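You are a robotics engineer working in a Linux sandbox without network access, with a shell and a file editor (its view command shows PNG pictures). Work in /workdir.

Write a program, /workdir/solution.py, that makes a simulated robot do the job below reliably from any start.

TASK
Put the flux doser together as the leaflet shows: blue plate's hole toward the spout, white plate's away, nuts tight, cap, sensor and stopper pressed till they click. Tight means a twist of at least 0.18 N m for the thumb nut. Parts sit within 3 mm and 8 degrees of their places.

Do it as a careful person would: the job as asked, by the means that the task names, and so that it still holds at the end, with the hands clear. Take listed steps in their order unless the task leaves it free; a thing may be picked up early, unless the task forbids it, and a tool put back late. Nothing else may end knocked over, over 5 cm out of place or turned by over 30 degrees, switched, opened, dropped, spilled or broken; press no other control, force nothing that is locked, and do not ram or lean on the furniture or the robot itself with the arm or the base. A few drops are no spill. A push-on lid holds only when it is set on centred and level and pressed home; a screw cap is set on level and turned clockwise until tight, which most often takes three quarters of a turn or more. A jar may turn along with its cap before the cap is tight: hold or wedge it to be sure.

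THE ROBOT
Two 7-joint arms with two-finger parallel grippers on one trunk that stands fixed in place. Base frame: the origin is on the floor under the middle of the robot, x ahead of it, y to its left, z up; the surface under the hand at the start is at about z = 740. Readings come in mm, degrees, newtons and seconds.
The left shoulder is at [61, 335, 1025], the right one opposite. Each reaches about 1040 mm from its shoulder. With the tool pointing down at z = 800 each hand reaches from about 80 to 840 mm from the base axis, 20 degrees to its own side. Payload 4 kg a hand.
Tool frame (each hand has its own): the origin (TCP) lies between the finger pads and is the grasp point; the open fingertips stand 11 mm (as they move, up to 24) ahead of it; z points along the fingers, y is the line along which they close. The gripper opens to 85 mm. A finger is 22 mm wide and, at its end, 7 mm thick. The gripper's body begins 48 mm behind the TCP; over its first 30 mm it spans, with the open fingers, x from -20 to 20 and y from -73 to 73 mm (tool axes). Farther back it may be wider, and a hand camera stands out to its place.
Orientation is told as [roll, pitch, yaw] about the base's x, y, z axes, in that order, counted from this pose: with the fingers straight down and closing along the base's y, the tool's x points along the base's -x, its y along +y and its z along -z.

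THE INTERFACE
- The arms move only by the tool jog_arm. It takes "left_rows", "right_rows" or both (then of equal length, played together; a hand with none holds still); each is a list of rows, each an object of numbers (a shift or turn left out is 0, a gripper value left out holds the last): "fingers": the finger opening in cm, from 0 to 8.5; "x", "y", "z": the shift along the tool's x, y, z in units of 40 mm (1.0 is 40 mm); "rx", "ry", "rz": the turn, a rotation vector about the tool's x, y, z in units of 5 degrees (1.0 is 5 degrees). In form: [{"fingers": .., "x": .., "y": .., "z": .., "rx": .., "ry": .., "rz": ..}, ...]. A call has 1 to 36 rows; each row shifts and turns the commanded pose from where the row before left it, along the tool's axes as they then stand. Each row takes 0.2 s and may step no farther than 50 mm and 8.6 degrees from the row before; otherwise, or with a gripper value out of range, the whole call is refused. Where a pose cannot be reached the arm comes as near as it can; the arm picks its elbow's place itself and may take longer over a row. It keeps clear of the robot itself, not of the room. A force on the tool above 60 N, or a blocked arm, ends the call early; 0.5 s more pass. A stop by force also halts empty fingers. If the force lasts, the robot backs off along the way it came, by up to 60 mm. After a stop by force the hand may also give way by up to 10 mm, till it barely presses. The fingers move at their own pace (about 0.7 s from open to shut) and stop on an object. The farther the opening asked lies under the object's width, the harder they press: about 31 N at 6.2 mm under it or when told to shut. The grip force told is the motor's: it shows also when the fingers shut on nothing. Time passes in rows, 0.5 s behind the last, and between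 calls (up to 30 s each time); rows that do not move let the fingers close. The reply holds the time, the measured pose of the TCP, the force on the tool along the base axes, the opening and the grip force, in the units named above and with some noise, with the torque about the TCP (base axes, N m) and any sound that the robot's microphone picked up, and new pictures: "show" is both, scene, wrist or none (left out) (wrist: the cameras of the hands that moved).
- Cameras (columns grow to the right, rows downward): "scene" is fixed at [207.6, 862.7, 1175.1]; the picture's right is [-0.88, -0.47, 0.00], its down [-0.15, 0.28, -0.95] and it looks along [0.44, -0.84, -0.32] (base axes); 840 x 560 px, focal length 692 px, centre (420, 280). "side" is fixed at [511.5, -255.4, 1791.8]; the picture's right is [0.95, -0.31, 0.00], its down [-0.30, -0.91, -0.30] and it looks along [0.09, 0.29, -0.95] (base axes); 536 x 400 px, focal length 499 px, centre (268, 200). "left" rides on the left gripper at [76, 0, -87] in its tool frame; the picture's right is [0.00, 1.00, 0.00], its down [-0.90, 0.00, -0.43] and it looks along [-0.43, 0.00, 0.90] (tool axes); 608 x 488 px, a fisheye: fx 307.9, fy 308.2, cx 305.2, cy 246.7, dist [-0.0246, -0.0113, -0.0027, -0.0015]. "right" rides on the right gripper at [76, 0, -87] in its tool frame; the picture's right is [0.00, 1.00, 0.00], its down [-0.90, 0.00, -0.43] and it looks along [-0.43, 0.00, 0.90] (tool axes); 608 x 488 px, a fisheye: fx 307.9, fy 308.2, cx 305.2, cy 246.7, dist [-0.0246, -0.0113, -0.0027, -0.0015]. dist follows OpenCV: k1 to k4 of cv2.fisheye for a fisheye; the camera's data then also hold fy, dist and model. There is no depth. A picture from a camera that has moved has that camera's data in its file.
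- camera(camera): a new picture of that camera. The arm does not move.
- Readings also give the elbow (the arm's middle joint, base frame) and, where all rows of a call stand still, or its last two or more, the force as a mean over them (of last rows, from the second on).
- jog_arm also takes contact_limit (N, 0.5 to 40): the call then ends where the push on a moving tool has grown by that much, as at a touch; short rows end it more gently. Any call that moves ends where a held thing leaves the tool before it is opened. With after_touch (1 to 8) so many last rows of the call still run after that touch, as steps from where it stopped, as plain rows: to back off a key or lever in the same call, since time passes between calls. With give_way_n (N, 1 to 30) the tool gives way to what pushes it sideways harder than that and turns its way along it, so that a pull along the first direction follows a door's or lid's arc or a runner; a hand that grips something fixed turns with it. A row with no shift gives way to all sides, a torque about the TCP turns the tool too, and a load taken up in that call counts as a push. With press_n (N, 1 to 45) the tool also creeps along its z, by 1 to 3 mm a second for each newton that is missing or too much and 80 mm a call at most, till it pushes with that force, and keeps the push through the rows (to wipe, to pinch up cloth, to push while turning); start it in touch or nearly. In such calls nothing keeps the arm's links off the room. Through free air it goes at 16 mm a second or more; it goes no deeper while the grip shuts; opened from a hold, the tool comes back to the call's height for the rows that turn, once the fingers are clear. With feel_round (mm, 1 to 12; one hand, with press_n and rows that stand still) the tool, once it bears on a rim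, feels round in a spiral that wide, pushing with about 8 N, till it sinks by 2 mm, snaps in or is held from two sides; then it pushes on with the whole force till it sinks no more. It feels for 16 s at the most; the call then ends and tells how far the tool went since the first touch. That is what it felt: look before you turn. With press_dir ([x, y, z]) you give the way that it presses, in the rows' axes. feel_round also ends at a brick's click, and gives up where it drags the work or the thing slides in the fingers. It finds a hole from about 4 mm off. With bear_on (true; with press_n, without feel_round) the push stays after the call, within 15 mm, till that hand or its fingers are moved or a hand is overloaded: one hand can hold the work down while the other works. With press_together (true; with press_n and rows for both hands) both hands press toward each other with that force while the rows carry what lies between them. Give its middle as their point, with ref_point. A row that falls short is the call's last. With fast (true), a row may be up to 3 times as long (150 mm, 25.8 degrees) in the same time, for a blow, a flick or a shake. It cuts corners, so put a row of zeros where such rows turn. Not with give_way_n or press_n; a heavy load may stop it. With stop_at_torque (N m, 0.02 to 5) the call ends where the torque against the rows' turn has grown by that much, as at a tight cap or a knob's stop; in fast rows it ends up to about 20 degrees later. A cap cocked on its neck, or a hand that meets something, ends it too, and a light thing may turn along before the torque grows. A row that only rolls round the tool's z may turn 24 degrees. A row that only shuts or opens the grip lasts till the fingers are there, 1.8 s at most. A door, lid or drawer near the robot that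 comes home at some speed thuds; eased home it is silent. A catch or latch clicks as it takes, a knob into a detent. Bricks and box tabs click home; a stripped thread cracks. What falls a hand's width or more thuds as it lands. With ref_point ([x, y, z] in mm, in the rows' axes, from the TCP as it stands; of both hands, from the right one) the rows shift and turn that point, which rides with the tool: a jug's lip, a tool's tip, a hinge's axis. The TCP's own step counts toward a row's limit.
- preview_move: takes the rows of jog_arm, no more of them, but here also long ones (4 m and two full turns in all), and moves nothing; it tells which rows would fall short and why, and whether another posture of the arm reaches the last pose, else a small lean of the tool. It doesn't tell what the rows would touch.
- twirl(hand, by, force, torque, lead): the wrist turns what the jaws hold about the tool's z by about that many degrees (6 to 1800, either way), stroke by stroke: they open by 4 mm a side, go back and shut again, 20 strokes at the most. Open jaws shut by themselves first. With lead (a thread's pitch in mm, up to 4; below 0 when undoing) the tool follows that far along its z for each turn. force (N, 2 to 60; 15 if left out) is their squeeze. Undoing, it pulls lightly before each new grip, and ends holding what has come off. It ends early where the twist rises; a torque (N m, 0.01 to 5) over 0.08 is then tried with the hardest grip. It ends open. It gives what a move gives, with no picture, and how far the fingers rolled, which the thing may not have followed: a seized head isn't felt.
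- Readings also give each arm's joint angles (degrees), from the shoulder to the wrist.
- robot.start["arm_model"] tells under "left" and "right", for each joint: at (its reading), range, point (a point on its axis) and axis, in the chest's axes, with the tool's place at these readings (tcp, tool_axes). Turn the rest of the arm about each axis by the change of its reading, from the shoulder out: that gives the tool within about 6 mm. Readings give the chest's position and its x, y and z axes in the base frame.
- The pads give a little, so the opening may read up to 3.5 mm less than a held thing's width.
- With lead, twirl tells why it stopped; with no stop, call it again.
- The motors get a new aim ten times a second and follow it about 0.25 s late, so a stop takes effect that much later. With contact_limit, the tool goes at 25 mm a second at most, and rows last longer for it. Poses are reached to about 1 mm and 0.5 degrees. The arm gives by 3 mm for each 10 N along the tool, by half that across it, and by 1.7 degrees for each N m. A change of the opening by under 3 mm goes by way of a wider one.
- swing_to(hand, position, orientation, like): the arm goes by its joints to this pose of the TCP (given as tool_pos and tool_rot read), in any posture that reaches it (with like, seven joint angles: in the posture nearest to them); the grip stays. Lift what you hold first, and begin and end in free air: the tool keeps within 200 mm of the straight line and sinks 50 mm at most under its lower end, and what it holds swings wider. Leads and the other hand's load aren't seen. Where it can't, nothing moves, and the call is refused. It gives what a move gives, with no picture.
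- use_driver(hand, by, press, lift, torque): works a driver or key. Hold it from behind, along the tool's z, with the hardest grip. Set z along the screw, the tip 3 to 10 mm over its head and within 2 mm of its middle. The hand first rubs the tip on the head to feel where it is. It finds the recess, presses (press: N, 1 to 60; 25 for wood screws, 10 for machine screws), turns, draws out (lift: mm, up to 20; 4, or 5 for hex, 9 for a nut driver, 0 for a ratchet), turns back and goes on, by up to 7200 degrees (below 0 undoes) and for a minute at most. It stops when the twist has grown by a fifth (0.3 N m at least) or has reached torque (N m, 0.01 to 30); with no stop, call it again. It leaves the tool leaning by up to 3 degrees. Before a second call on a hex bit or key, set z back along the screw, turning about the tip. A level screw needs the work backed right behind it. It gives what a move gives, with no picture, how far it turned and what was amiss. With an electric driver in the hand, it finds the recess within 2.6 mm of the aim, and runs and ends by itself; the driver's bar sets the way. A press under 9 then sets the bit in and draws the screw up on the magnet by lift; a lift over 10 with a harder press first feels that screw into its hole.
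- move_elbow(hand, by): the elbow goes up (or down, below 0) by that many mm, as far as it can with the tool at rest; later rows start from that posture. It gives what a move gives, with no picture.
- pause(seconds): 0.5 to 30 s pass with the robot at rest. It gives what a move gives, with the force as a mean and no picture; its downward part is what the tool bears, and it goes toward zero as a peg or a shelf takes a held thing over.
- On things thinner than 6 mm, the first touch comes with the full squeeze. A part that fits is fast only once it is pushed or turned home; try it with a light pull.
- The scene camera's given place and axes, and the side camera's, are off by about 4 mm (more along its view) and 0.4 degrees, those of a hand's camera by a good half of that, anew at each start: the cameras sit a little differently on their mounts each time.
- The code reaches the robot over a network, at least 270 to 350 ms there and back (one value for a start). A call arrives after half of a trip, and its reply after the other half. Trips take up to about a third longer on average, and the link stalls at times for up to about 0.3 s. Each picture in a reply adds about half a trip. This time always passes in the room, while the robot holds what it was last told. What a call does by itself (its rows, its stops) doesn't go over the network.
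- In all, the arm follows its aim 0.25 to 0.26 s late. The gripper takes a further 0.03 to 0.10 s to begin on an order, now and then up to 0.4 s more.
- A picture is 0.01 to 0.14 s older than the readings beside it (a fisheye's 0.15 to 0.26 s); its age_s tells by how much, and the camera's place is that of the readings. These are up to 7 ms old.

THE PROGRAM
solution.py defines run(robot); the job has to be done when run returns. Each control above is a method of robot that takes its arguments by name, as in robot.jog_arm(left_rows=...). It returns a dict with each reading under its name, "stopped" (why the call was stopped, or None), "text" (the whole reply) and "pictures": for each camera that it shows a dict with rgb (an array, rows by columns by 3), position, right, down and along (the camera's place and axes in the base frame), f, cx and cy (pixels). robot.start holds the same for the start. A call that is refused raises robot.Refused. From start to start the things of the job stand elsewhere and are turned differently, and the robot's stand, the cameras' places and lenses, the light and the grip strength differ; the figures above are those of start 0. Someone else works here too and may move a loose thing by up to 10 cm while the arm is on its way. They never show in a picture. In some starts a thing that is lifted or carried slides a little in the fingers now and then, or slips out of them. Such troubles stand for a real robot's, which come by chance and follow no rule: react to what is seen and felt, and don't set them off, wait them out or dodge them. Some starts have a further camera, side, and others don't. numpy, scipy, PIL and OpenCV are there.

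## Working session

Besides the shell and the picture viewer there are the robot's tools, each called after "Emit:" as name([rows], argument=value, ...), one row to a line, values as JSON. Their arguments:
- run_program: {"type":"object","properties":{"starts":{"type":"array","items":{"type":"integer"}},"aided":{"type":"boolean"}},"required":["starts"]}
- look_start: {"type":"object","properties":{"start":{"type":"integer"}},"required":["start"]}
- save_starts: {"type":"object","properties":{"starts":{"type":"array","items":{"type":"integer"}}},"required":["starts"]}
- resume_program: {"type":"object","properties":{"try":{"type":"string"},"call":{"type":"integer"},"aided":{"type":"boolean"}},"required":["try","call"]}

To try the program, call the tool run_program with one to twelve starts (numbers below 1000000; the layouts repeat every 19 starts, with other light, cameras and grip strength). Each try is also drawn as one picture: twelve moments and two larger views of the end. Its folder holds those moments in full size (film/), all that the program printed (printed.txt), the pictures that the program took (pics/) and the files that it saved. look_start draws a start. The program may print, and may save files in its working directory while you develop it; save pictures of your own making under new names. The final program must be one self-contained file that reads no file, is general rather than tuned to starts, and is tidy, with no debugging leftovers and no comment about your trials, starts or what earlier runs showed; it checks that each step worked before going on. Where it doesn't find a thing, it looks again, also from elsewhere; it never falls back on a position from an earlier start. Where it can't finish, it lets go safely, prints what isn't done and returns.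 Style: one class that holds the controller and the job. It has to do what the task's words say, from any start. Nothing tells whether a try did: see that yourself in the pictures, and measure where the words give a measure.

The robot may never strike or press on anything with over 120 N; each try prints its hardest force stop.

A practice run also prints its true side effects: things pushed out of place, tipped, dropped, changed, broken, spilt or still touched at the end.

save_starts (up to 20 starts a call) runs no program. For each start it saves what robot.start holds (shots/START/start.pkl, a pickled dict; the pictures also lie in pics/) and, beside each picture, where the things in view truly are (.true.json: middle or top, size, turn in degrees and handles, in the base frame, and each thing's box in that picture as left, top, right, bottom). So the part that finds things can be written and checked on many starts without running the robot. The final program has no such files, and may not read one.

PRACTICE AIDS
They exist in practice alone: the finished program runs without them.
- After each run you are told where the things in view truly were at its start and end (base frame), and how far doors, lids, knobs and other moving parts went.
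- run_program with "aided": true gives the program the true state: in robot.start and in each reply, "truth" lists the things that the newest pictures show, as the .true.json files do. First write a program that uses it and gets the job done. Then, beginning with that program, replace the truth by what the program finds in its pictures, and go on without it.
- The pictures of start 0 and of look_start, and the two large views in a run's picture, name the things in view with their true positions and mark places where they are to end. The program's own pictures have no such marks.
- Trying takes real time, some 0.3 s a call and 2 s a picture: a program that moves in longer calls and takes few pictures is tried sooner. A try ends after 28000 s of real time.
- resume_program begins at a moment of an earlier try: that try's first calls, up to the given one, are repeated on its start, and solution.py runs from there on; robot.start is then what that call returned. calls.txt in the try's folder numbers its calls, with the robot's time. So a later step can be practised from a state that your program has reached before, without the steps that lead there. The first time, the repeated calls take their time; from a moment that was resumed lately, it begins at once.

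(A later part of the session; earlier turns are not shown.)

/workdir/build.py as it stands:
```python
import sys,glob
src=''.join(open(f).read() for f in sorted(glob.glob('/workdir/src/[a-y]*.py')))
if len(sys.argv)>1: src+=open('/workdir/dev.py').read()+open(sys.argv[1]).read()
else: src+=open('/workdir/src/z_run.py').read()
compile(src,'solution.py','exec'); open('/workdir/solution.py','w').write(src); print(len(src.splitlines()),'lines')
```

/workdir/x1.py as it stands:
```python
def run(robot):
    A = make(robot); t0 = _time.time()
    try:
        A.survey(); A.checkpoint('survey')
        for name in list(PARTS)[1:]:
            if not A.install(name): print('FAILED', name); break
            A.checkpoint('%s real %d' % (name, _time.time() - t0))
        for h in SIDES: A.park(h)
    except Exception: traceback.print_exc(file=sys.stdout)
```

```bash
cd /workdir; cat src/c_vision.py src/d_find.py; cat off.py tools.py
```

```text
    # ---- Seeing: outlines of known solids, fitted to the edges in the hand cameras' pictures ----

    def view_of(self, hand, picture, tool, opening):
        camera = np.eye(4)
        axes = np.column_stack([picture[key] for key in ('right', 'down', 'along')])
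        camera[:3, :3] = Rotation.from_matrix(axes).as_matrix()
        camera[:3, 3] = picture['position']
        lens = (np.array([picture['f'], picture.get('fy', picture['f'])]),
                np.array([picture['cx'], picture['cy']]), np.array(picture.get('dist', np.zeros(4))))
        return View(hand, np.ascontiguousarray(picture['rgb'][..., :3]), lens, camera, tool, opening)

    def eye(self, view):
        """The camera's pose, corrected for how it sits on its mount."""
        return view.camera @ self.mount[view.hand]

    def project(self, view, points, eye=None):
        local = carry(inverse(self.eye(view) if eye is None else eye), points)
        focal, centre, dist = view.lens
        off_axis = np.hypot(local[..., 0], local[..., 1]) + 1e-9
        angle = np.minimum(np.arctan2(off_axis, local[..., 2]), 1.3)
        bent = angle * np.polyval([*dist[::-1], 1], angle ** 2)
        return centre + focal * local[..., :2] * (bent / off_axis)[..., None]

    @staticmethod
    def hidden(solids, points, eye):
        """Which points have one of the solids between them and the eye."""
        ray = eye - points + 1e-6
        result = np.zeros(len(points), bool)
        for form, x, y, half_x, half_y, low, high in solids:
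            if low == high or form == 'glass':
                continue
            start = points - (x, y, (low + high) / 2)
            half = np.array([half_x, half_y, (high - low) / 2]) - 0.15
            first, second = (-half - start) / ray, (half - start) / ray
            near, far = np.minimum(first, second).max(1), np.maximum(first, second).min(1)
            if form == 'rod':
                a, b = (ray[:, :2] ** 2).sum(1), (start[:, :2] * ray[:, :2]).sum(1)
                root = np.sqrt(np.maximum(b * b - a * ((start[:, :2] ** 2).sum(1) - half[0] ** 2), 0))
                near, far = np.maximum(near, (-b - root) / a), np.minimum(far, (root - b) / a)
            result |= (near < far) & (far > 0) & (near < 1)
        return result

    def in_sight(self, view, points):
        """Which points lie within the picture and are not covered by the gripper."""
        pixels = self.project(view, points)
        focal, centre, _ = view.lens
        size = np.array(view.image.shape[1::-1])
        inside = (length((pixels - centre) / focal) < 0.96) & ((pixels > 5) & (pixels < size - 6)).all(1)
        back = inverse(view.tool)
        eye = carry(back, self.eye(view)[:3, 3])
        return inside & ~self.hidden(self.gripper(view.opening), carry(back, points), eye)

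    @staticmethod
    def edges(solid, eye, step):
        """Points along one solid's rims and upright edges, and the directions of these."""
        form, x, y, half_x, half_y, low, high = solid
        lines, points, directions = [], [], []
        if form == 'box':
            corners = [(x + i * half_x, y + j * half_y) for i, j in ((1, 1), (-1, 1), (-1, -1), (1, -1))]
            lines += [((*corners[i - 1], z), (*corners[i], z)) for z in {low, high} for i in range(4)]
        else:
            angle = np.linspace(0, 2 * np.pi, max(12, int(2 * np.pi * half_x / step)), endpoint=False)
            for z in {low, high}:
                points.append(np.c_[x + half_x * np.cos(angle), y + half_x * np.sin(angle), 0 * angle + z])
                directions.append(np.c_[-np.sin(angle), np.cos(angle), 0 * angle])
            offset = eye[:2] - (x, y)
            aside = np.arccos(min(1, half_x / (length(offset) + 1e-9)))
            corners = [(x + half_x * np.cos(angle), y + half_x * np.sin(angle))
                       for angle in np.radians(heading(offset)) + np.array([aside, -aside]) if aside]
        if high > low:
            lines += [((*corner, low), (*corner, high)) for corner in corners]
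        for start, end in np.array(lines, float).reshape(-1, 2, 3):
            count = int(length(np.cross(end - start, eye - start)) / length(eye - start) / step)
            points.append(start + np.outer((np.arange(count) + 0.5) / max(count, 1), end - start))
            directions.append(np.tile((end - start) / length(end - start), (count, 1)))
        return np.vstack(points), np.vstack(directions)

    def outline(self, solids, eye, step):
        """The edges of a part that show from the eye, in the part's frame."""
        bodies = [solid for solid in solids if solid[6] > solid[5] and solid[0] != 'glass']
        found = []
        for solid in solids:
            points, directions = self.edges(solid, eye, step)
            keep = ~self.hidden(bodies, points, eye)
            for form, x, y, half_x, half_y, low, high in bodies if solid in bodies else ():
                across = np.abs(points[:, :2] - (x, y)) / (half_x - 0.1, half_y - 0.1)
                within = (across.max(1) if form == 'box' else length(across)) < 1
                keep &= ~(within & (points[:, 2] >= low) & (points[:, 2] <= high))
            found.append(np.hstack([points, directions])[keep])
        found = np.vstack(found)
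        return found[:, :3], found[:, 3:]

    def match_edges(self, view, solids, pose, reach, screens=()):
        """Pairs each outline point with the picture's edge within reach (pixels) across it."""
        eye = self.eye(view)[:3, 3]
        step = max(2.5 * length(eye - pose[:3, 3]) / view.lens[0][0], max(s[3] for s in solids) / 40)
        local, directions = self.outline(solids, carry(inverse(pose), eye), step)
        points = carry(pose, local)
        keep = self.in_sight(view, points)
        for other, place in screens:
            keep &= ~self.hidden(other, carry(inverse(place), points), carry(inverse(place), eye))
        if keep.sum() < 4:
            return None
        local, directions = local[keep], directions[keep]
        pixels = self.project(view, points[keep])
        along = self.project(view, carry(pose, local + 0.1 * directions)) - pixels
        along /= length(along)[:, None] + 1e-12
        normal = along[:, ::-1] * (1, -1)
        offsets = np.arange(-reach - 1.5, reach + 1.6, 0.5)
        grid = pixels[:, None] + offsets[:, None] * normal[:, None]
        image = view.image.astype(np.float32)
        rows = [cv2.remap(image, (grid + shift * along[:, None]).astype(np.float32), None, cv2.INTER_CUBIC)
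                for shift in (-1, 0, 1)]
        profile = sum(rows) / 3
        slope = length(profile[:, 2:] - profile[:, :-2])
        slope = (slope[:, 2:] + 2 * slope[:, 1:-1] + slope[:, :-2]) / 4
        before, at, after = slope[:, :-2], slope[:, 1:-1], slope[:, 2:]
        merit = np.sqrt(at) * ((at >= before) & (at >= after)) * np.exp(-0.5 * (offsets[3:-3] / (0.7 * reach)) ** 2)
        each, best = np.arange(len(local)), merit.argmax(1)
        before, at, after = before[each, best], at[each, best], after[each, best]
        shift = offsets[3:-3][best] + 0.25 * np.clip((after - before) / (2 * at - before - after + 1e-6), -1, 1)
        faint = 2 if solids[0][0] == 'glass' else 5
        strength = np.where(merit[each, best] > 0, at, 0)
        return local, normal, (pixels * normal).sum(1) + shift, strength ** 2 / (strength ** 2 + faint ** 2)

    def fit(self, solids, views, pose, spread, reaches=(6, 4, 2.5, 1.5), axes=None, screens=(), calibrate=False):
        """Moves a part's pose till its outline lies on the pictures' edges.

        spread is how far the pose may plausibly be off (three shifts, three turns) along the given
        axes. With calibrate, the mount of the views' camera is corrected too. Returns the pose and
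        the share of the outline that was found.
        """
        frame = np.eye(4)
        frame[:3, :3] = (pose if axes is None else axes)[:3, :3]
        frame[:3, 3] = carry(pose, (0, 0, max(solid[6] for solid in solids) / 2))
        scale = np.r_[spread, MOUNT_SPREAD if calibrate else np.zeros(6)]
        free = np.flatnonzero(scale)
        state = np.zeros(12)

        def placed(values):
            return frame @ pose_of(values[:3], values[3:6]) @ inverse(frame) @ pose

        def misses(values, pairs):
            place = placed(values)
            return np.concatenate([
                (self.project(view, carry(place, local),
                              view.camera @ pose_of(values[6:9], values[9:]) if calibrate else None)
                 * normal).sum(1) - target for view, (local, normal, target, _) in pairs])

        for reach in reaches:
            pairs = [(view, self.match_edges(view, solids, placed(state), reach, screens)) for view in views]
            pairs = [pair for pair in pairs if pair[1] is not None]
            if not pairs:
                return pose, 0.0
            trust = np.concatenate([match[3] for _, match in pairs])
            miss = misses(state, pairs)
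            slopes = np.column_stack([(misses(state + 0.01 * np.eye(12)[i], pairs) - miss) / 0.01 for i in free])
            start, first = state[free], miss
            for width in np.geomspace(reach / 2, reach / 4, 5):
                weight = trust / (1 + (miss / width) ** 2) ** 2 / (2 * width) ** 2
                stiffness = np.diag(scale[free] ** -2.0)
                change = np.linalg.solve(slopes.T @ (slopes * weight[:, None]) + stiffness,
                                         -slopes.T @ (weight * first) - stiffness @ start)
                state[free], miss = start + change, first + slopes @ change
            if calibrate:
                self.mount[views[0].hand] = pose_of(state[6:9], state[9:])
        return placed(state), float(np.mean(trust * np.exp(-0.5 * (miss / 0.6) ** 2)))

    # ---- Finding: maps of the table from above, searched for each part's colour and outline ----

    def plan_view(self, view, level, xs, ys):
        """A picture redrawn as if it showed a level plane from above, and how much each cell counts."""
        points = np.stack(np.broadcast_arrays(xs[:, None], ys[None], TABLE + level), -1)
        image = cv2.remap(view.image, self.project(view, points).astype(np.float32), None, cv2.INTER_LINEAR)
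        coarse = points[::3, ::3]
        seen = self.in_sight(view, coarse.reshape(-1, 3)).reshape(coarse.shape[:2]).astype(np.uint8)
        seen = cv2.erode(np.kron(seen, np.ones((3, 3), np.uint8))[:len(xs), :len(ys)], np.ones((7, 7)))
        ray = self.eye(view)[:3, 3] - points
        weight = seen * (ray[..., 2] / length(ray)) ** 6 * (300 / length(ray)) ** 2
        return image.astype(np.float32), weight.astype(np.float32)

    def table_colour(self, view):
        """The colour of the bare table in a picture."""
        x, y, z = self.eye(view)[:3, 3]
        span = np.linspace(-1, 1, 60) * (z - TABLE)
        points = np.stack(np.broadcast_arrays(x + span[:, None], y + span[None], TABLE), -1).reshape(-1, 3)
        points = points[self.in_sight(view, points)]
        pixels = self.project(view, points).astype(int)
        colours = view.image[pixels[:, 1], pixels[:, 0]].astype(float) + 1
        logs = np.log(colours[::4])
        crowd = (length(logs[:, None] - logs[None]) < 0.15).sum(1) * (colours[::4].mean(1) < 190)
        return np.median(colours[length(np.log(colours) - logs[crowd.argmax()]) < 0.3], 0)

    def chart(self, views, level, xs, ys):
        """Colours relative to the table's, and edge directions (at double angle), merged over the views."""
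        total = np.zeros((len(xs), len(ys), 6), np.float32)
        for view in views:
            x, y, z = self.eye(view)[:3, 3]
            rows, columns = (np.flatnonzero(np.abs(axis - middle) < 1.3 * (z - TABLE) + 40)
                             for axis, middle in ((xs, x), (ys, y)))
            if min(len(rows), len(columns)) < 8:
                continue
            image, weight = self.plan_view(view, level, xs[rows], ys[columns])
            image /= self.grey[view.hand].astype(np.float32)
            dx, dy = (cv2.Sobel(np.sqrt(image), -1, *order, scale=1 / 8) for order in ((0, 1), (1, 0)))
            tensor = np.stack([(dx * dx - dy * dy).sum(2), (2 * dx * dy).sum(2)], -1)
            energy = (dx * dx + dy * dy).sum(2)
            tensor /= (0.5 * energy + cv2.GaussianBlur(energy, (0, 0), 2.5) + 0.012 ** 2)[..., None]
            total[rows[0]:rows[-1] + 1, columns[0]:columns[-1] + 1] += (
                np.dstack([image, tensor, np.ones_like(weight)]) * weight[..., None])
        seen = total[..., 5] > 1e-3
        merged = total[..., :5] / np.maximum(total[..., 5:], 1e-3)
        return np.where(seen[..., None], merged[..., :3], 1), merged[..., 3:], seen

    @staticmethod
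    def has_colour(colours, name):
        """Which of these colours (relative to the table's) go by that name."""
        colours = np.asarray(colours, np.float32)
        hsv = cv2.cvtColor(colours.reshape(1, -1, 3), cv2.COLOR_RGB2HSV).reshape(colours.shape)
        hue, tolerance, saturation, value, _ = COLOURS[name]
        return ((np.abs(wrap(hsv[..., 0] - hue)) <= tolerance)
                & (hsv[..., 1] >= saturation[0]) & (hsv[..., 1] <= saturation[1])
                & (hsv[..., 2] >= value[0]) & (hsv[..., 2] <= value[1]))

    def candidates(self, kind, charts, xs, ys, count):
        """The likeliest upright poses of a part on the charts."""
        part = PARTS[kind]
        points, directions = self.outline(part.solids, np.array([0, 0, 5000.0]), CELL)
        low = points[:, 2] < max(LEVELS) + 10
        points, directions = points[low], directions[low]
        levels = np.array(LEVELS)[np.abs(points[:, 2:] - LEVELS).argmin(1)]
        radius = length(points[:, :2]).max()
        size = [fft.next_fast_len(len(axis) + int(radius / CELL) + 2) for axis in (xs, ys)]
        fields = {level: fft.fft2(cv2.GaussianBlur(charts[level][1], (0, 0), 0.7) @ np.complex64([1, 1j]), size)
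                  for level in set(levels)}
        yaws = np.arange(0, min(part.symmetry, 360 if kind == 'holder' else 180) or 1, 240 / radius)
        scores = np.zeros((len(yaws), len(xs), len(ys)), np.float32)
        for score, yaw in zip(scores, yaws):
            cells = np.rint(carry(spin(yaw), points)[:, :2] / CELL).astype(int)
            phase = np.exp(2j * np.radians(heading(directions.T) + yaw + 90)) / len(points)
            product = 0
            for level, field in fields.items():
                kernel = np.zeros(size, np.complex64)
                np.add.at(kernel, tuple(cells.T), phase * (levels == level))
                product = product + field * fft.fft2(kernel).conj()
            score[:] = fft.ifft2(product).real[:len(xs), :len(ys)]
        colours = charts[30 if kind == 'sensor' else np.sort(levels)[len(levels) // 2]][0]
        coloured = cv2.GaussianBlur(self.has_colour(colours, part.colour).astype(np.float32), (0, 0),
                                    radius / CELL / 2.5 + 0.8)
        merit = scores.max(0) * np.minimum(coloured / {'grey': 0.8, 'clear': 1}.get(part.colour, 0.2), 1) ** 2
        peaks = np.argwhere((merit == cv2.dilate(merit, np.ones((9, 9)))) & (merit > 0.04))
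        peaks = sorted(peaks, key=lambda peak: -merit[tuple(peak)])[:count]
        return [pose_of((xs[i], ys[j], TABLE), (0, 0, yaws[scores[:, i, j].argmax()])) for i, j in peaks]

    def best_views(self, views, pose, count=3):
        """The views that show a place from nearest."""
        middle = carry(pose, [(0, 0, 15)])
        showing = [view for view in views if self.in_sight(view, middle)[0]]
        return sorted(showing, key=lambda view: length((self.eye(view)[:3, 3] - middle[0]) * (2, 2, 1)))[:count]

    def colour_share(self, kind, views, pose):
        """The share of a part's surface that shows its colour, if it has that pose."""
        part = PARTS[kind]
        points = self.surface(part.solids, 3)
        for form, x, y, half_x, _, low, high in part.solids:
            if low == high:
                points = points[(length(points[:, :2] - (x, y)) > half_x + 1) | (kind == 'white plate' and half_x > 9)]
        found = [np.zeros(0)]
        for view in views:
            showing = carry(pose, points[~self.hidden(part.solids, points, carry(inverse(pose), self.eye(view)[:3, 3]))])
            pixels = np.rint(self.project(view, showing[self.in_sight(view, showing)])).astype(int)
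            if len(pixels):
                found.append(self.has_colour(view.image[pixels[:, 1], pixels[:, 0]] / self.grey[view.hand], part.colour))
        return np.concatenate(found).sum() / max(1, sum(map(len, found)))

    @staticmethod
    def surface(solids, step):
        """Points all over the solids' faces."""
        found = []
        for form, x, y, half_x, half_y, low, high in solids:
            if high > low:
                axes = [np.linspace(-1, 1, int(2 * half / step) + 2) for half in (half_x, half_y, (high - low) / 2)]
                grid = np.stack(np.meshgrid(*axes), -1).reshape(-1, 3)
                grid = grid[np.abs(grid[:, :2] if form == 'glass' else grid).max(1) == 1]
                if form != 'box':
                    grid[:, :2] *= (np.abs(grid[:, :2]).max(1) / (length(grid[:, :2]) + 1e-9))[:, None]
                found.append(grid * (half_x, half_y, (high - low) / 2) + (x, y, (low + high) / 2))
        return np.vstack(found)

    def examine(self, kind, views, pose):
        """Fits a part that stands on the table near this pose; returns the pose and how well it agrees."""
        part = PARTS[kind]
        views = self.best_views(views, pose)
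        spread = (4, 4, 0, 0, 0, 6 if part.symmetry else 0)
        pose, share = self.fit(part.solids, views, pose, spread)
        if part.symmetry == 360:
            other = self.fit(part.solids, views, pose @ spin(180), spread, (2.5, 1.5))
            pose, share = max((pose, share), other, key=lambda result: result[1])
        return pose, share * min(1, self.colour_share(kind, views, pose) / COLOURS[part.colour][4]) ** 2

    def locate(self, names, views, xs, ys):
        """Looks for these parts within a region of the table and notes where they stand."""
        charts = {level: self.chart(views, level, xs, ys) for level in LEVELS}
        for name in names:
            self.loose.pop(name, None)
        for name in sorted(names, key=lambda name: name == 'barrel'):
            found = []
            for pose in self.candidates(name, charts, xs, ys, 12):
                if len(found) < 6 and not self.taken(pose):
                    found.append(self.examine(name, views, pose))
                    if found[-1][1] > SURE:
                        break
            pose, score = max(found, key=lambda result: result[1], default=(None, 0))
            if score > LIKELY:
                self.loose[name] = pose
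        return charts

    def taken(self, pose):
        """Whether a known thing stands at this place."""
        return (any(length(pose[:2, 3] - other[:2, 3]) < 14 for other in self.loose.values())
                or self.drive is not None and (np.abs((inverse(self.drive) @ pose)[:2, 3]) < (80, 55)).all())

    def map_clutter(self, chart, xs, ys):
        """Notes what else is on the table: low things, and leaflets that lean back from their front edge."""
        colours, _, seen = chart
        grid = np.stack(np.broadcast_arrays(xs[:, None], ys[None], TABLE + 20), -1)
        distance = cKDTree(self.known_points()[:, :2]).query(grid[..., :2], distance_upper_bound=30)[0]
        odd = ((np.abs(np.log(colours + 1e-3)).max(2) > 0.3) | ~seen) & (distance > 25)
        self.clutter = grid[::3, ::3][odd[::3, ::3]]
        paper = colours.mean(2) * (self.has_colour(colours, 'white') & (distance > 10))
        front = (np.roll(paper, -3, 0) > 1.3 * np.roll(colours.mean(2), 4, 0)).astype(np.uint8)
        front[(xs < 550) | (xs > xs[-8])] = 0
        front = cv2.morphologyEx(front, cv2.MORPH_OPEN, np.ones((1, 41), np.uint8)) > 0
        feet = grid[:, ::4][(front & ~np.roll(front, 1, 0))[:, ::4]] - (-4, 0, 20)
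        self.leaflet = (feet[:, None] + np.outer(np.arange(0, 270, 9), (0.55, 0, 1))).reshape(-1, 3)
from tools import *
import time
def build(parts='abcdefg'):
    return ''.join(open(f).read() for f in sorted(glob.glob('/workdir/src/*.py')) if f.split('/')[-1][0] in parts)
exec(build())
R0=np.diag([-1.,1,-1])
def toolpose(p,r):
    T=np.eye(4);T[:3,:3]=Rotation.from_euler('xyz',r,degrees=True).as_matrix()@R0;T[:3,3]=p;return T
class Stub:
    def __init__(s,n=0): s.start=load(n%19)
NAMES={'doser drive':'drive','outlet plate':'blue plate','pocket wheel':'wheel','wheel housing':'housing','inlet plate':'white plate','stirrer':'stirrer','shaft cap':'cap','barrel':'barrel','bottle holder':'holder','thumb nut':'first nut','dust stopper':'stopper','level sensor':'sensor'}
def tpose(t):
    T=pose_of((*t['centre'][:2],740),(0,0,t['yaw']))
    return T@pose_of((0,-15.5,0)) if t['name']=='bottle holder' else T
def setup(n):
    A=Assembler(Stub(n)); shots,T=data(n)
    V=[(tag,A.view_of(h,pic,toolpose(p,r),85)) for tag,h,pic,p,r in shots]
    for h in SIDES: A.grey[h]=np.median([A.table_colour(v) for t,v in V if v.hand==h],0)
    P={}
    for t in T:
        if t['name'] in NAMES:
            l=P.setdefault(NAMES[t['name']],[])
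            if all(length(q[:2,3]-tpose(t)[:2,3])>5 for q in l): l.append(tpose(t))
    return A,V,P
def overlay(A,v,solids,pose,zoom=4,size=None,g=.7,step=None):
    eye=A.eye(v)[:3,3]
    L,D=A.outline(solids,carry(inverse(pose),eye),step or 2.*length(eye-pose[:3,3])/308); P=carry(pose,L); k=A.in_sight(v,P); px=A.project(v,P)
    c=(px.min(0)+px.max(0))/2
    size=size or 400
    if zoom is None: zoom=size/((px.max(0)-px.min(0)).max()+20)
    M=np.array([[zoom,0,size/2-zoom*c[0]],[0,zoom,size/2-zoom*c[1]]])
    im=gam(cv2.warpAffine(v.image,M,(size,size),flags=cv2.INTER_CUBIC),g).copy()
    for p,kk in zip(px,k):
        q=(M@np.r_[p,1]); cv2.circle(im,(int(q[0]*16+8),int(q[1]*16+8)),12,(255,0,255) if kk else (0,255,255),-1,cv2.LINE_AA,4)
    return im
def calibrated(n):
    A,V,P=setup(n)
    for h in ('left','right'):
        vs=[v for t,v in V if v.hand==h and (t=='drive' or length(v.camera[:2,3]-P['drive'][0][:2,3])<260)]
        if vs: A.fit(PARTS['drive'].solids,vs,P['drive'][0],(5,5,.5,0,0,3),(8,6,4,2.5,1.5),calibrate=True)
    return A,V,P
def vload(run,n):
    d=glob.glob(f'/workdir/runs/{run:03d}_*')[0] if isinstance(run,int) else run
    v,mount,grey,drive,built,held,loose=pickle.load(open(f'{d}/v{n:03d}.pkl','rb'))
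    A=Assembler(Stub(0));A.mount,A.grey,A.drive,A.built,A.held,A.loose=mount,grey,drive,built,(Held(*held) if held and len(held)>2 else held and Held(held[0],v[0],held[1],v[5],None)),loose
    return A,View(*v)
import pickle,json,glob,numpy as np,cv2
from PIL import Image
def load(n):
    return pickle.load(open(f'/workdir/shots/{n}/start.pkl','rb'))
def truth(n):
    out={}
    for f in glob.glob(f'/workdir/shots/{n}/pics/*.true.json'):
        for t in json.load(open(f))['things']:
            out[(t['name'],tuple(t['centre']))]=t
    return list(out.values())
np.set_printoptions(suppress=True,precision=2,linewidth=160)
def proj(c,P):
    P=np.asarray(P,float)-c['position']
    x=P@c['right'];y=P@c['down'];z=P@c['along']
    if 'dist' not in c: return np.stack([c['cx']+c['f']*x/z,c['cy']+c['f']*y/z],-1)
    r=np.hypot(x,y);th=np.arctan2(r,z);k=c['dist'];t2=th*th
    td=th*(1+t2*(k[0]+t2*(k[1]+t2*(k[2]+t2*k[3]))))
    s=td/np.maximum(r,1e-9)
    return np.stack([c['cx']+c['f']*x*s,c['cy']+c['fy']*y*s],-1)
def plane(c,o,u,v,a,b,res):
    A,Bb=np.meshgrid(np.arange(a[0],a[1],res)+res/2,np.arange(b[0],b[1],res)+res/2)
    P=np.array(o,float)+A[...,None]*np.array(u,float)+Bb[...,None]*np.array(v,float)
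    m=proj(c,P).astype(np.float32)
    return cv2.remap(c['rgb'],m[...,0],m[...,1],cv2.INTER_CUBIC)
def save(name,im): cv2.imwrite('/workdir/pics/'+name+'.png',np.ascontiguousarray(im[...,::-1]) if im.ndim==3 else im)
def tile(ims,n):
    h=max(i.shape[0] for i in ims);w=max(i.shape[1] for i in ims)
    W=np.zeros((h*((len(ims)+n-1)//n),w*n,3),np.uint8)
    for k,i in enumerate(ims):
        if i.ndim==2: i=np.dstack([i]*3)
        W[k//n*h:k//n*h+i.shape[0],k%n*w:k%n*w+i.shape[1]]=i
    return W
def gam(im,g=0.6): return (255*(im/255.)**g).astype(np.uint8)
def data(n):
    return pickle.load(open(glob.glob(f'/workdir/runs/00[567]_start{n}/data.pkl')[0],'rb'))
```

```bash
cd /workdir; python3 build.py x1.py
```

```text
1041 lines
```

Emit:
run_program(starts=[38,40,47], aided=true)

```text
start 38: the program ran to its end; ended at 1410 s after 376 calls; force stops 0; side effects: none; picture: runs/012_start38/film.png
truly, at the start (base frame, mm): doser drive middle [619.0, -35.0, 829.0], turned 101.0 degrees; outlet plate middle [800.0, 396.0, 745.0], turned -27.0 degrees; pocket wheel middle [588.0, 371.0, 746.0], turned -35.0 degrees; wheel housing middle [649.0, 125.0, 746.0], turned 158.0 degrees; inlet plate middle [670.0, 268.0, 748.0], turned -138.0 degrees; stirrer middle [552.0, 291.0, 748.0], turned 84.0 degrees; barrel middle [832.0, -194.0, 767.0], turned -150.0 degrees; bottle holder middle [352.0, -153.0, 747.0], turned 80.0 degrees; shaft cap middle [512.0, 368.0, 747.0], turned 17.0 degrees; thumb nut middle [557.0, 148.0, 748.0], turned -83.0 degrees; thumb nut middle [626.0, -285.0, 748.0], turned -135.0 degrees; level sensor middle [458.0, -66.0, 769.0], turned 21.0 degrees; dust stopper middle [600.0, -174.0, 755.0], turned 46.0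 degrees
truly, at the end (base frame, mm): doser drive middle [618.0, -35.0, 829.0], turned 101.0 degrees; outlet plate middle [618.0, -36.0, 807.0], turned 102.0 degrees; pocket wheel middle [619.0, -36.0, 818.0], turned -78.0 degrees; wheel housing middle [618.0, -35.0, 818.0], turned -78.0 degrees; inlet plate middle [619.0, -36.0, 832.0], turned 101.0 degrees; stirrer middle [619.0, -36.0, 842.0], turned 12.0 degrees; barrel middle [619.0, -37.0, 862.0], turned -95.0 degrees; bottle holder middle [603.0, -38.0, 899.0], turned 101.0 degrees; shaft cap middle [618.0, -35.0, 858.0], turned -32.0 degrees; thumb nut middle [627.0, -79.0, 919.0], turned -137.0 degrees; thumb nut middle [610.0, 9.0, 910.0], turned 122.0 degrees; level sensor middle [458.0, -66.0, 769.0], turned 21.0 degrees; dust stopper middle [600.0, -174.0, 755.0], turned 46.0 degrees; mask middle [533.0, 520.0, 748.0], turned -90.0 degrees; mask middle [523.0, 605.0, 748.0], turned -90.0 degrees; mask middle [623.0, 515.0, 748.0], turned -90.0 degrees
Trouble: the barrel is not where it was.
Trouble: the fingers missed the second nut.
Trouble: the second nut does not get tight.
Trouble: the second nut is nowhere to be seen.
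Trouble: the second nut is nowhere to be seen.
Trouble: the second nut is nowhere to be seen.
Trouble: the second nut is nowhere to be seen.
Trouble: the second nut is not where it was.
Trouble: the second nut is not where it was.
FAILED second nut

start 40: the program ran to its end; ended at 655 s after 197 calls; force stops 0; side effects: none; picture: runs/012_start40/film.png
truly, at the start (base frame, mm): doser drive middle [570.0, 103.0, 829.0], turned -89.0 degrees; outlet plate middle [425.0, 59.0, 745.0], turned -9.0 degrees; pocket wheel middle [651.0, 350.0, 746.0], turned -18.0 degrees; wheel housing middle [613.0, -64.0, 746.0], turned 21.0 degrees; inlet plate middle [382.0, 165.0, 748.0], turned -165.0 degrees; stirrer middle [519.0, 283.0, 748.0], turned 112.0 degrees; barrel middle [496.0, -74.0, 767.0], turned 98.0 degrees; bottle holder middle [589.0, -229.0, 747.0], turned -103.0 degrees; shaft cap middle [405.0, 277.0, 747.0], turned -43.0 degrees; thumb nut middle [396.0, -222.0, 748.0], turned -87.0 degrees; thumb nut middle [436.0, -150.0, 748.0], turned -8.0 degrees; level sensor middle [393.0, -118.0, 769.0], turned 152.0 degrees; dust stopper middle [681.0, 143.0, 755.0], turned -41.0 degrees
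truly, at the end (base frame, mm): doser drive middle [570.0, 103.0, 829.0], turned -89.0 degrees; outlet plate middle [569.0, 103.0, 807.0], turned -89.0 degrees; pocket wheel middle [570.0, 103.0, 818.0], turned -89.0 degrees; wheel housing middle [569.0, 103.0, 818.0], turned -89.0 degrees; inlet plate middle [570.0, 103.0, 832.0], turned -89.0 degrees; stirrer middle [570.0, 103.0, 842.0], turned 91.0 degrees; barrel middle [569.0, 103.0, 862.0], turned 85.0 degrees; bottle holder middle [585.0, 103.0, 898.0], turned -89.0 degrees; shaft cap middle [570.0, 103.0, 858.0], turned -87.0 degrees; thumb nut middle [569.0, 148.0, 917.0], turned 115.0 degrees; thumb nut middle [571.0, 58.0, 910.0], turned -65.0 degrees; level sensor middle [612.0, 102.0, 922.0], turned -177.0 degrees; dust stopper middle [570.0, 102.0, 910.0], turned -86.0 degrees; mask middle [533.0, 520.0, 748.0], turned -90.0 degrees; mask middle [523.0, 605.0, 748.0], turned -90.0 degrees; mask middle [623.0, 515.0, 748.0], turned -90.0 degrees

start 47: the program ran to its end; ended at 783 s after 216 calls; force stops 0; side effects: none; picture: runs/012_start47/film.png
truly, at the start (base frame, mm): doser drive middle [645.0, -96.0, 829.0], turned -148.0 degrees; outlet plate middle [447.0, 71.0, 745.0], turned -123.0 degrees; pocket wheel middle [777.0, 304.0, 746.0], turned -71.0 degrees; wheel housing middle [623.0, 133.0, 746.0], turned -82.0 degrees; inlet plate middle [715.0, 71.0, 748.0], turned -89.0 degrees; stirrer middle [717.0, 216.0, 748.0], turned 176.0 degrees; barrel middle [403.0, -419.0, 767.0], turned 8.0 degrees; bottle holder middle [385.0, -177.0, 747.0], turned 172.0 degrees; shaft cap middle [652.0, 241.0, 747.0], turned -159.0 degrees; thumb nut middle [827.0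, -333.0, 748.0], turned 170.0 degrees; thumb nut middle [653.0, -310.0, 748.0], turned -5.0 degrees; level sensor middle [570.0, -339.0, 769.0], turned -35.0 degrees; dust stopper middle [549.0, -266.0, 755.0], turned 130.0 degrees
truly, at the end (base frame, mm): doser drive middle [645.0, -96.0, 829.0], turned -148.0 degrees; outlet plate middle [645.0, -96.0, 807.0], turned -148.0 degrees; pocket wheel middle [646.0, -95.0, 818.0], turned -58.0 degrees; wheel housing middle [646.0, -95.0, 818.0], turned 33.0 degrees; inlet plate middle [645.0, -96.0, 832.0], turned -148.0 degrees; stirrer middle [646.0, -96.0, 842.0], turned 122.0 degrees; barrel middle [645.0, -96.0, 862.0], turned 41.0 degrees; bottle holder middle [654.0, -109.0, 898.0], turned -148.0 degrees; shaft cap middle [645.0, -96.0, 858.0], turned -127.0 degrees; thumb nut middle [683.0, -71.0, 917.0], turned -79.0 degrees; thumb nut middle [607.0, -120.0, 910.0], turned -78.0 degrees; level sensor middle [570.0, -339.0, 769.0], turned -35.0 degrees; dust stopper middle [549.0, -266.0, 755.0], turned 130.0 degrees; mask middle [523.0, 405.0, 748.0], turned -90.0 degrees; mask middle [533.0, 320.0, 748.0], turned -90.0 degrees; mask middle [613.0, 400.0, 748.0], turned -90.0 degrees
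Trouble: the fingers missed the wheel.
Trouble: the second nut does not show on its seat.
Trouble: the second nut is out of reach.
Trouble: the second nut is out of reach.
Trouble: the second nut is out of reach.
Trouble: the second nut is out of reach.
Trouble: the second nut is out of reach.
Trouble: the second nut is out of reach.
Trouble: the second nut is out of reach.
FAILED second nut
```

```bash
cd /workdir; for s in 38 40 47; do grep CHECKPOINT runs/012_start$s/log.txt | tr '\n' ';'; echo; ls -l --time-style=full-iso runs/012_start$s/ | grep -E "log.txt|film.png|state_44|calls"; done
```

```text
CHECKPOINT survey 44;CHECKPOINT blue plate real 258 64;CHECKPOINT wheel real 307 74;CHECKPOINT housing real 389 85;CHECKPOINT white plate real 449 94;CHECKPOINT stirrer real 497 103;CHECKPOINT cap real 548 113;CHECKPOINT barrel real 659 136;CHECKPOINT holder real 717 146;CHECKPOINT first nut real 1182 175;
-rw-r--r-- 1 agent agent    7396 1970-01-01 00:00:00.000000000 +0000 calls.txt
-rw-r--r-- 1 agent agent 1349275 1970-01-01 00:00:00.000000000 +0000 film.png
-rw-r--r-- 1 agent agent   27086 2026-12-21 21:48:04.548081850 +0000 log.txt
-rw-r--r-- 1 agent agent  223961 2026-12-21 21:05:40.869303999 +0000 state_44.pkl
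CHECKPOINT survey 44;CHECKPOINT blue plate real 201 55;CHECKPOINT wheel real 239 64;CHECKPOINT housing real 386 76;CHECKPOINT white plate real 447 85;CHECKPOINT stirrer real 496 94;CHECKPOINT cap real 542 104;CHECKPOINT barrel real 587 113;CHECKPOINT holder real 640 123;CHECKPOINT first nut real 1091 152;CHECKPOINT second nut real 1404 176;CHECKPOINT stopper real 1444 186;CHECKPOINT sensor real 1476 195;
-rw-r--r-- 1 agent agent    3733 1970-01-01 00:00:00.000000000 +0000 calls.txt
-rw-r--r-- 1 agent agent 1332569 1970-01-01 00:00:00.000000000 +0000 film.png
-rw-r--r-- 1 agent agent   19499 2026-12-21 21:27:48.608032732 +0000 log.txt
-rw-r--r-- 1 agent agent  260786 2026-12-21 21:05:36.403540472 +0000 state_44.pkl
CHECKPOINT survey 44;CHECKPOINT blue plate real 212 57;CHECKPOINT wheel real 285 74;CHECKPOINT housing real 369 86;CHECKPOINT white plate real 479 105;CHECKPOINT stirrer real 562 124;CHECKPOINT cap real 611 134;CHECKPOINT barrel real 671 144;CHECKPOINT holder real 746 154;CHECKPOINT first nut real 1196 183;
-rw-r--r-- 1 agent agent    4109 1970-01-01 00:00:00.000000000 +0000 calls.txt
-rw-r--r-- 1 agent agent 1314997 1970-01-01 00:00:00.000000000 +0000 film.png
-rw-r--r-- 1 agent agent   20310 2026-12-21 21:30:15.900038682 +0000 log.txt
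-rw-r--r-- 1 agent agent  217466 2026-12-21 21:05:37.836563800 +0000 state_44.pkl
```

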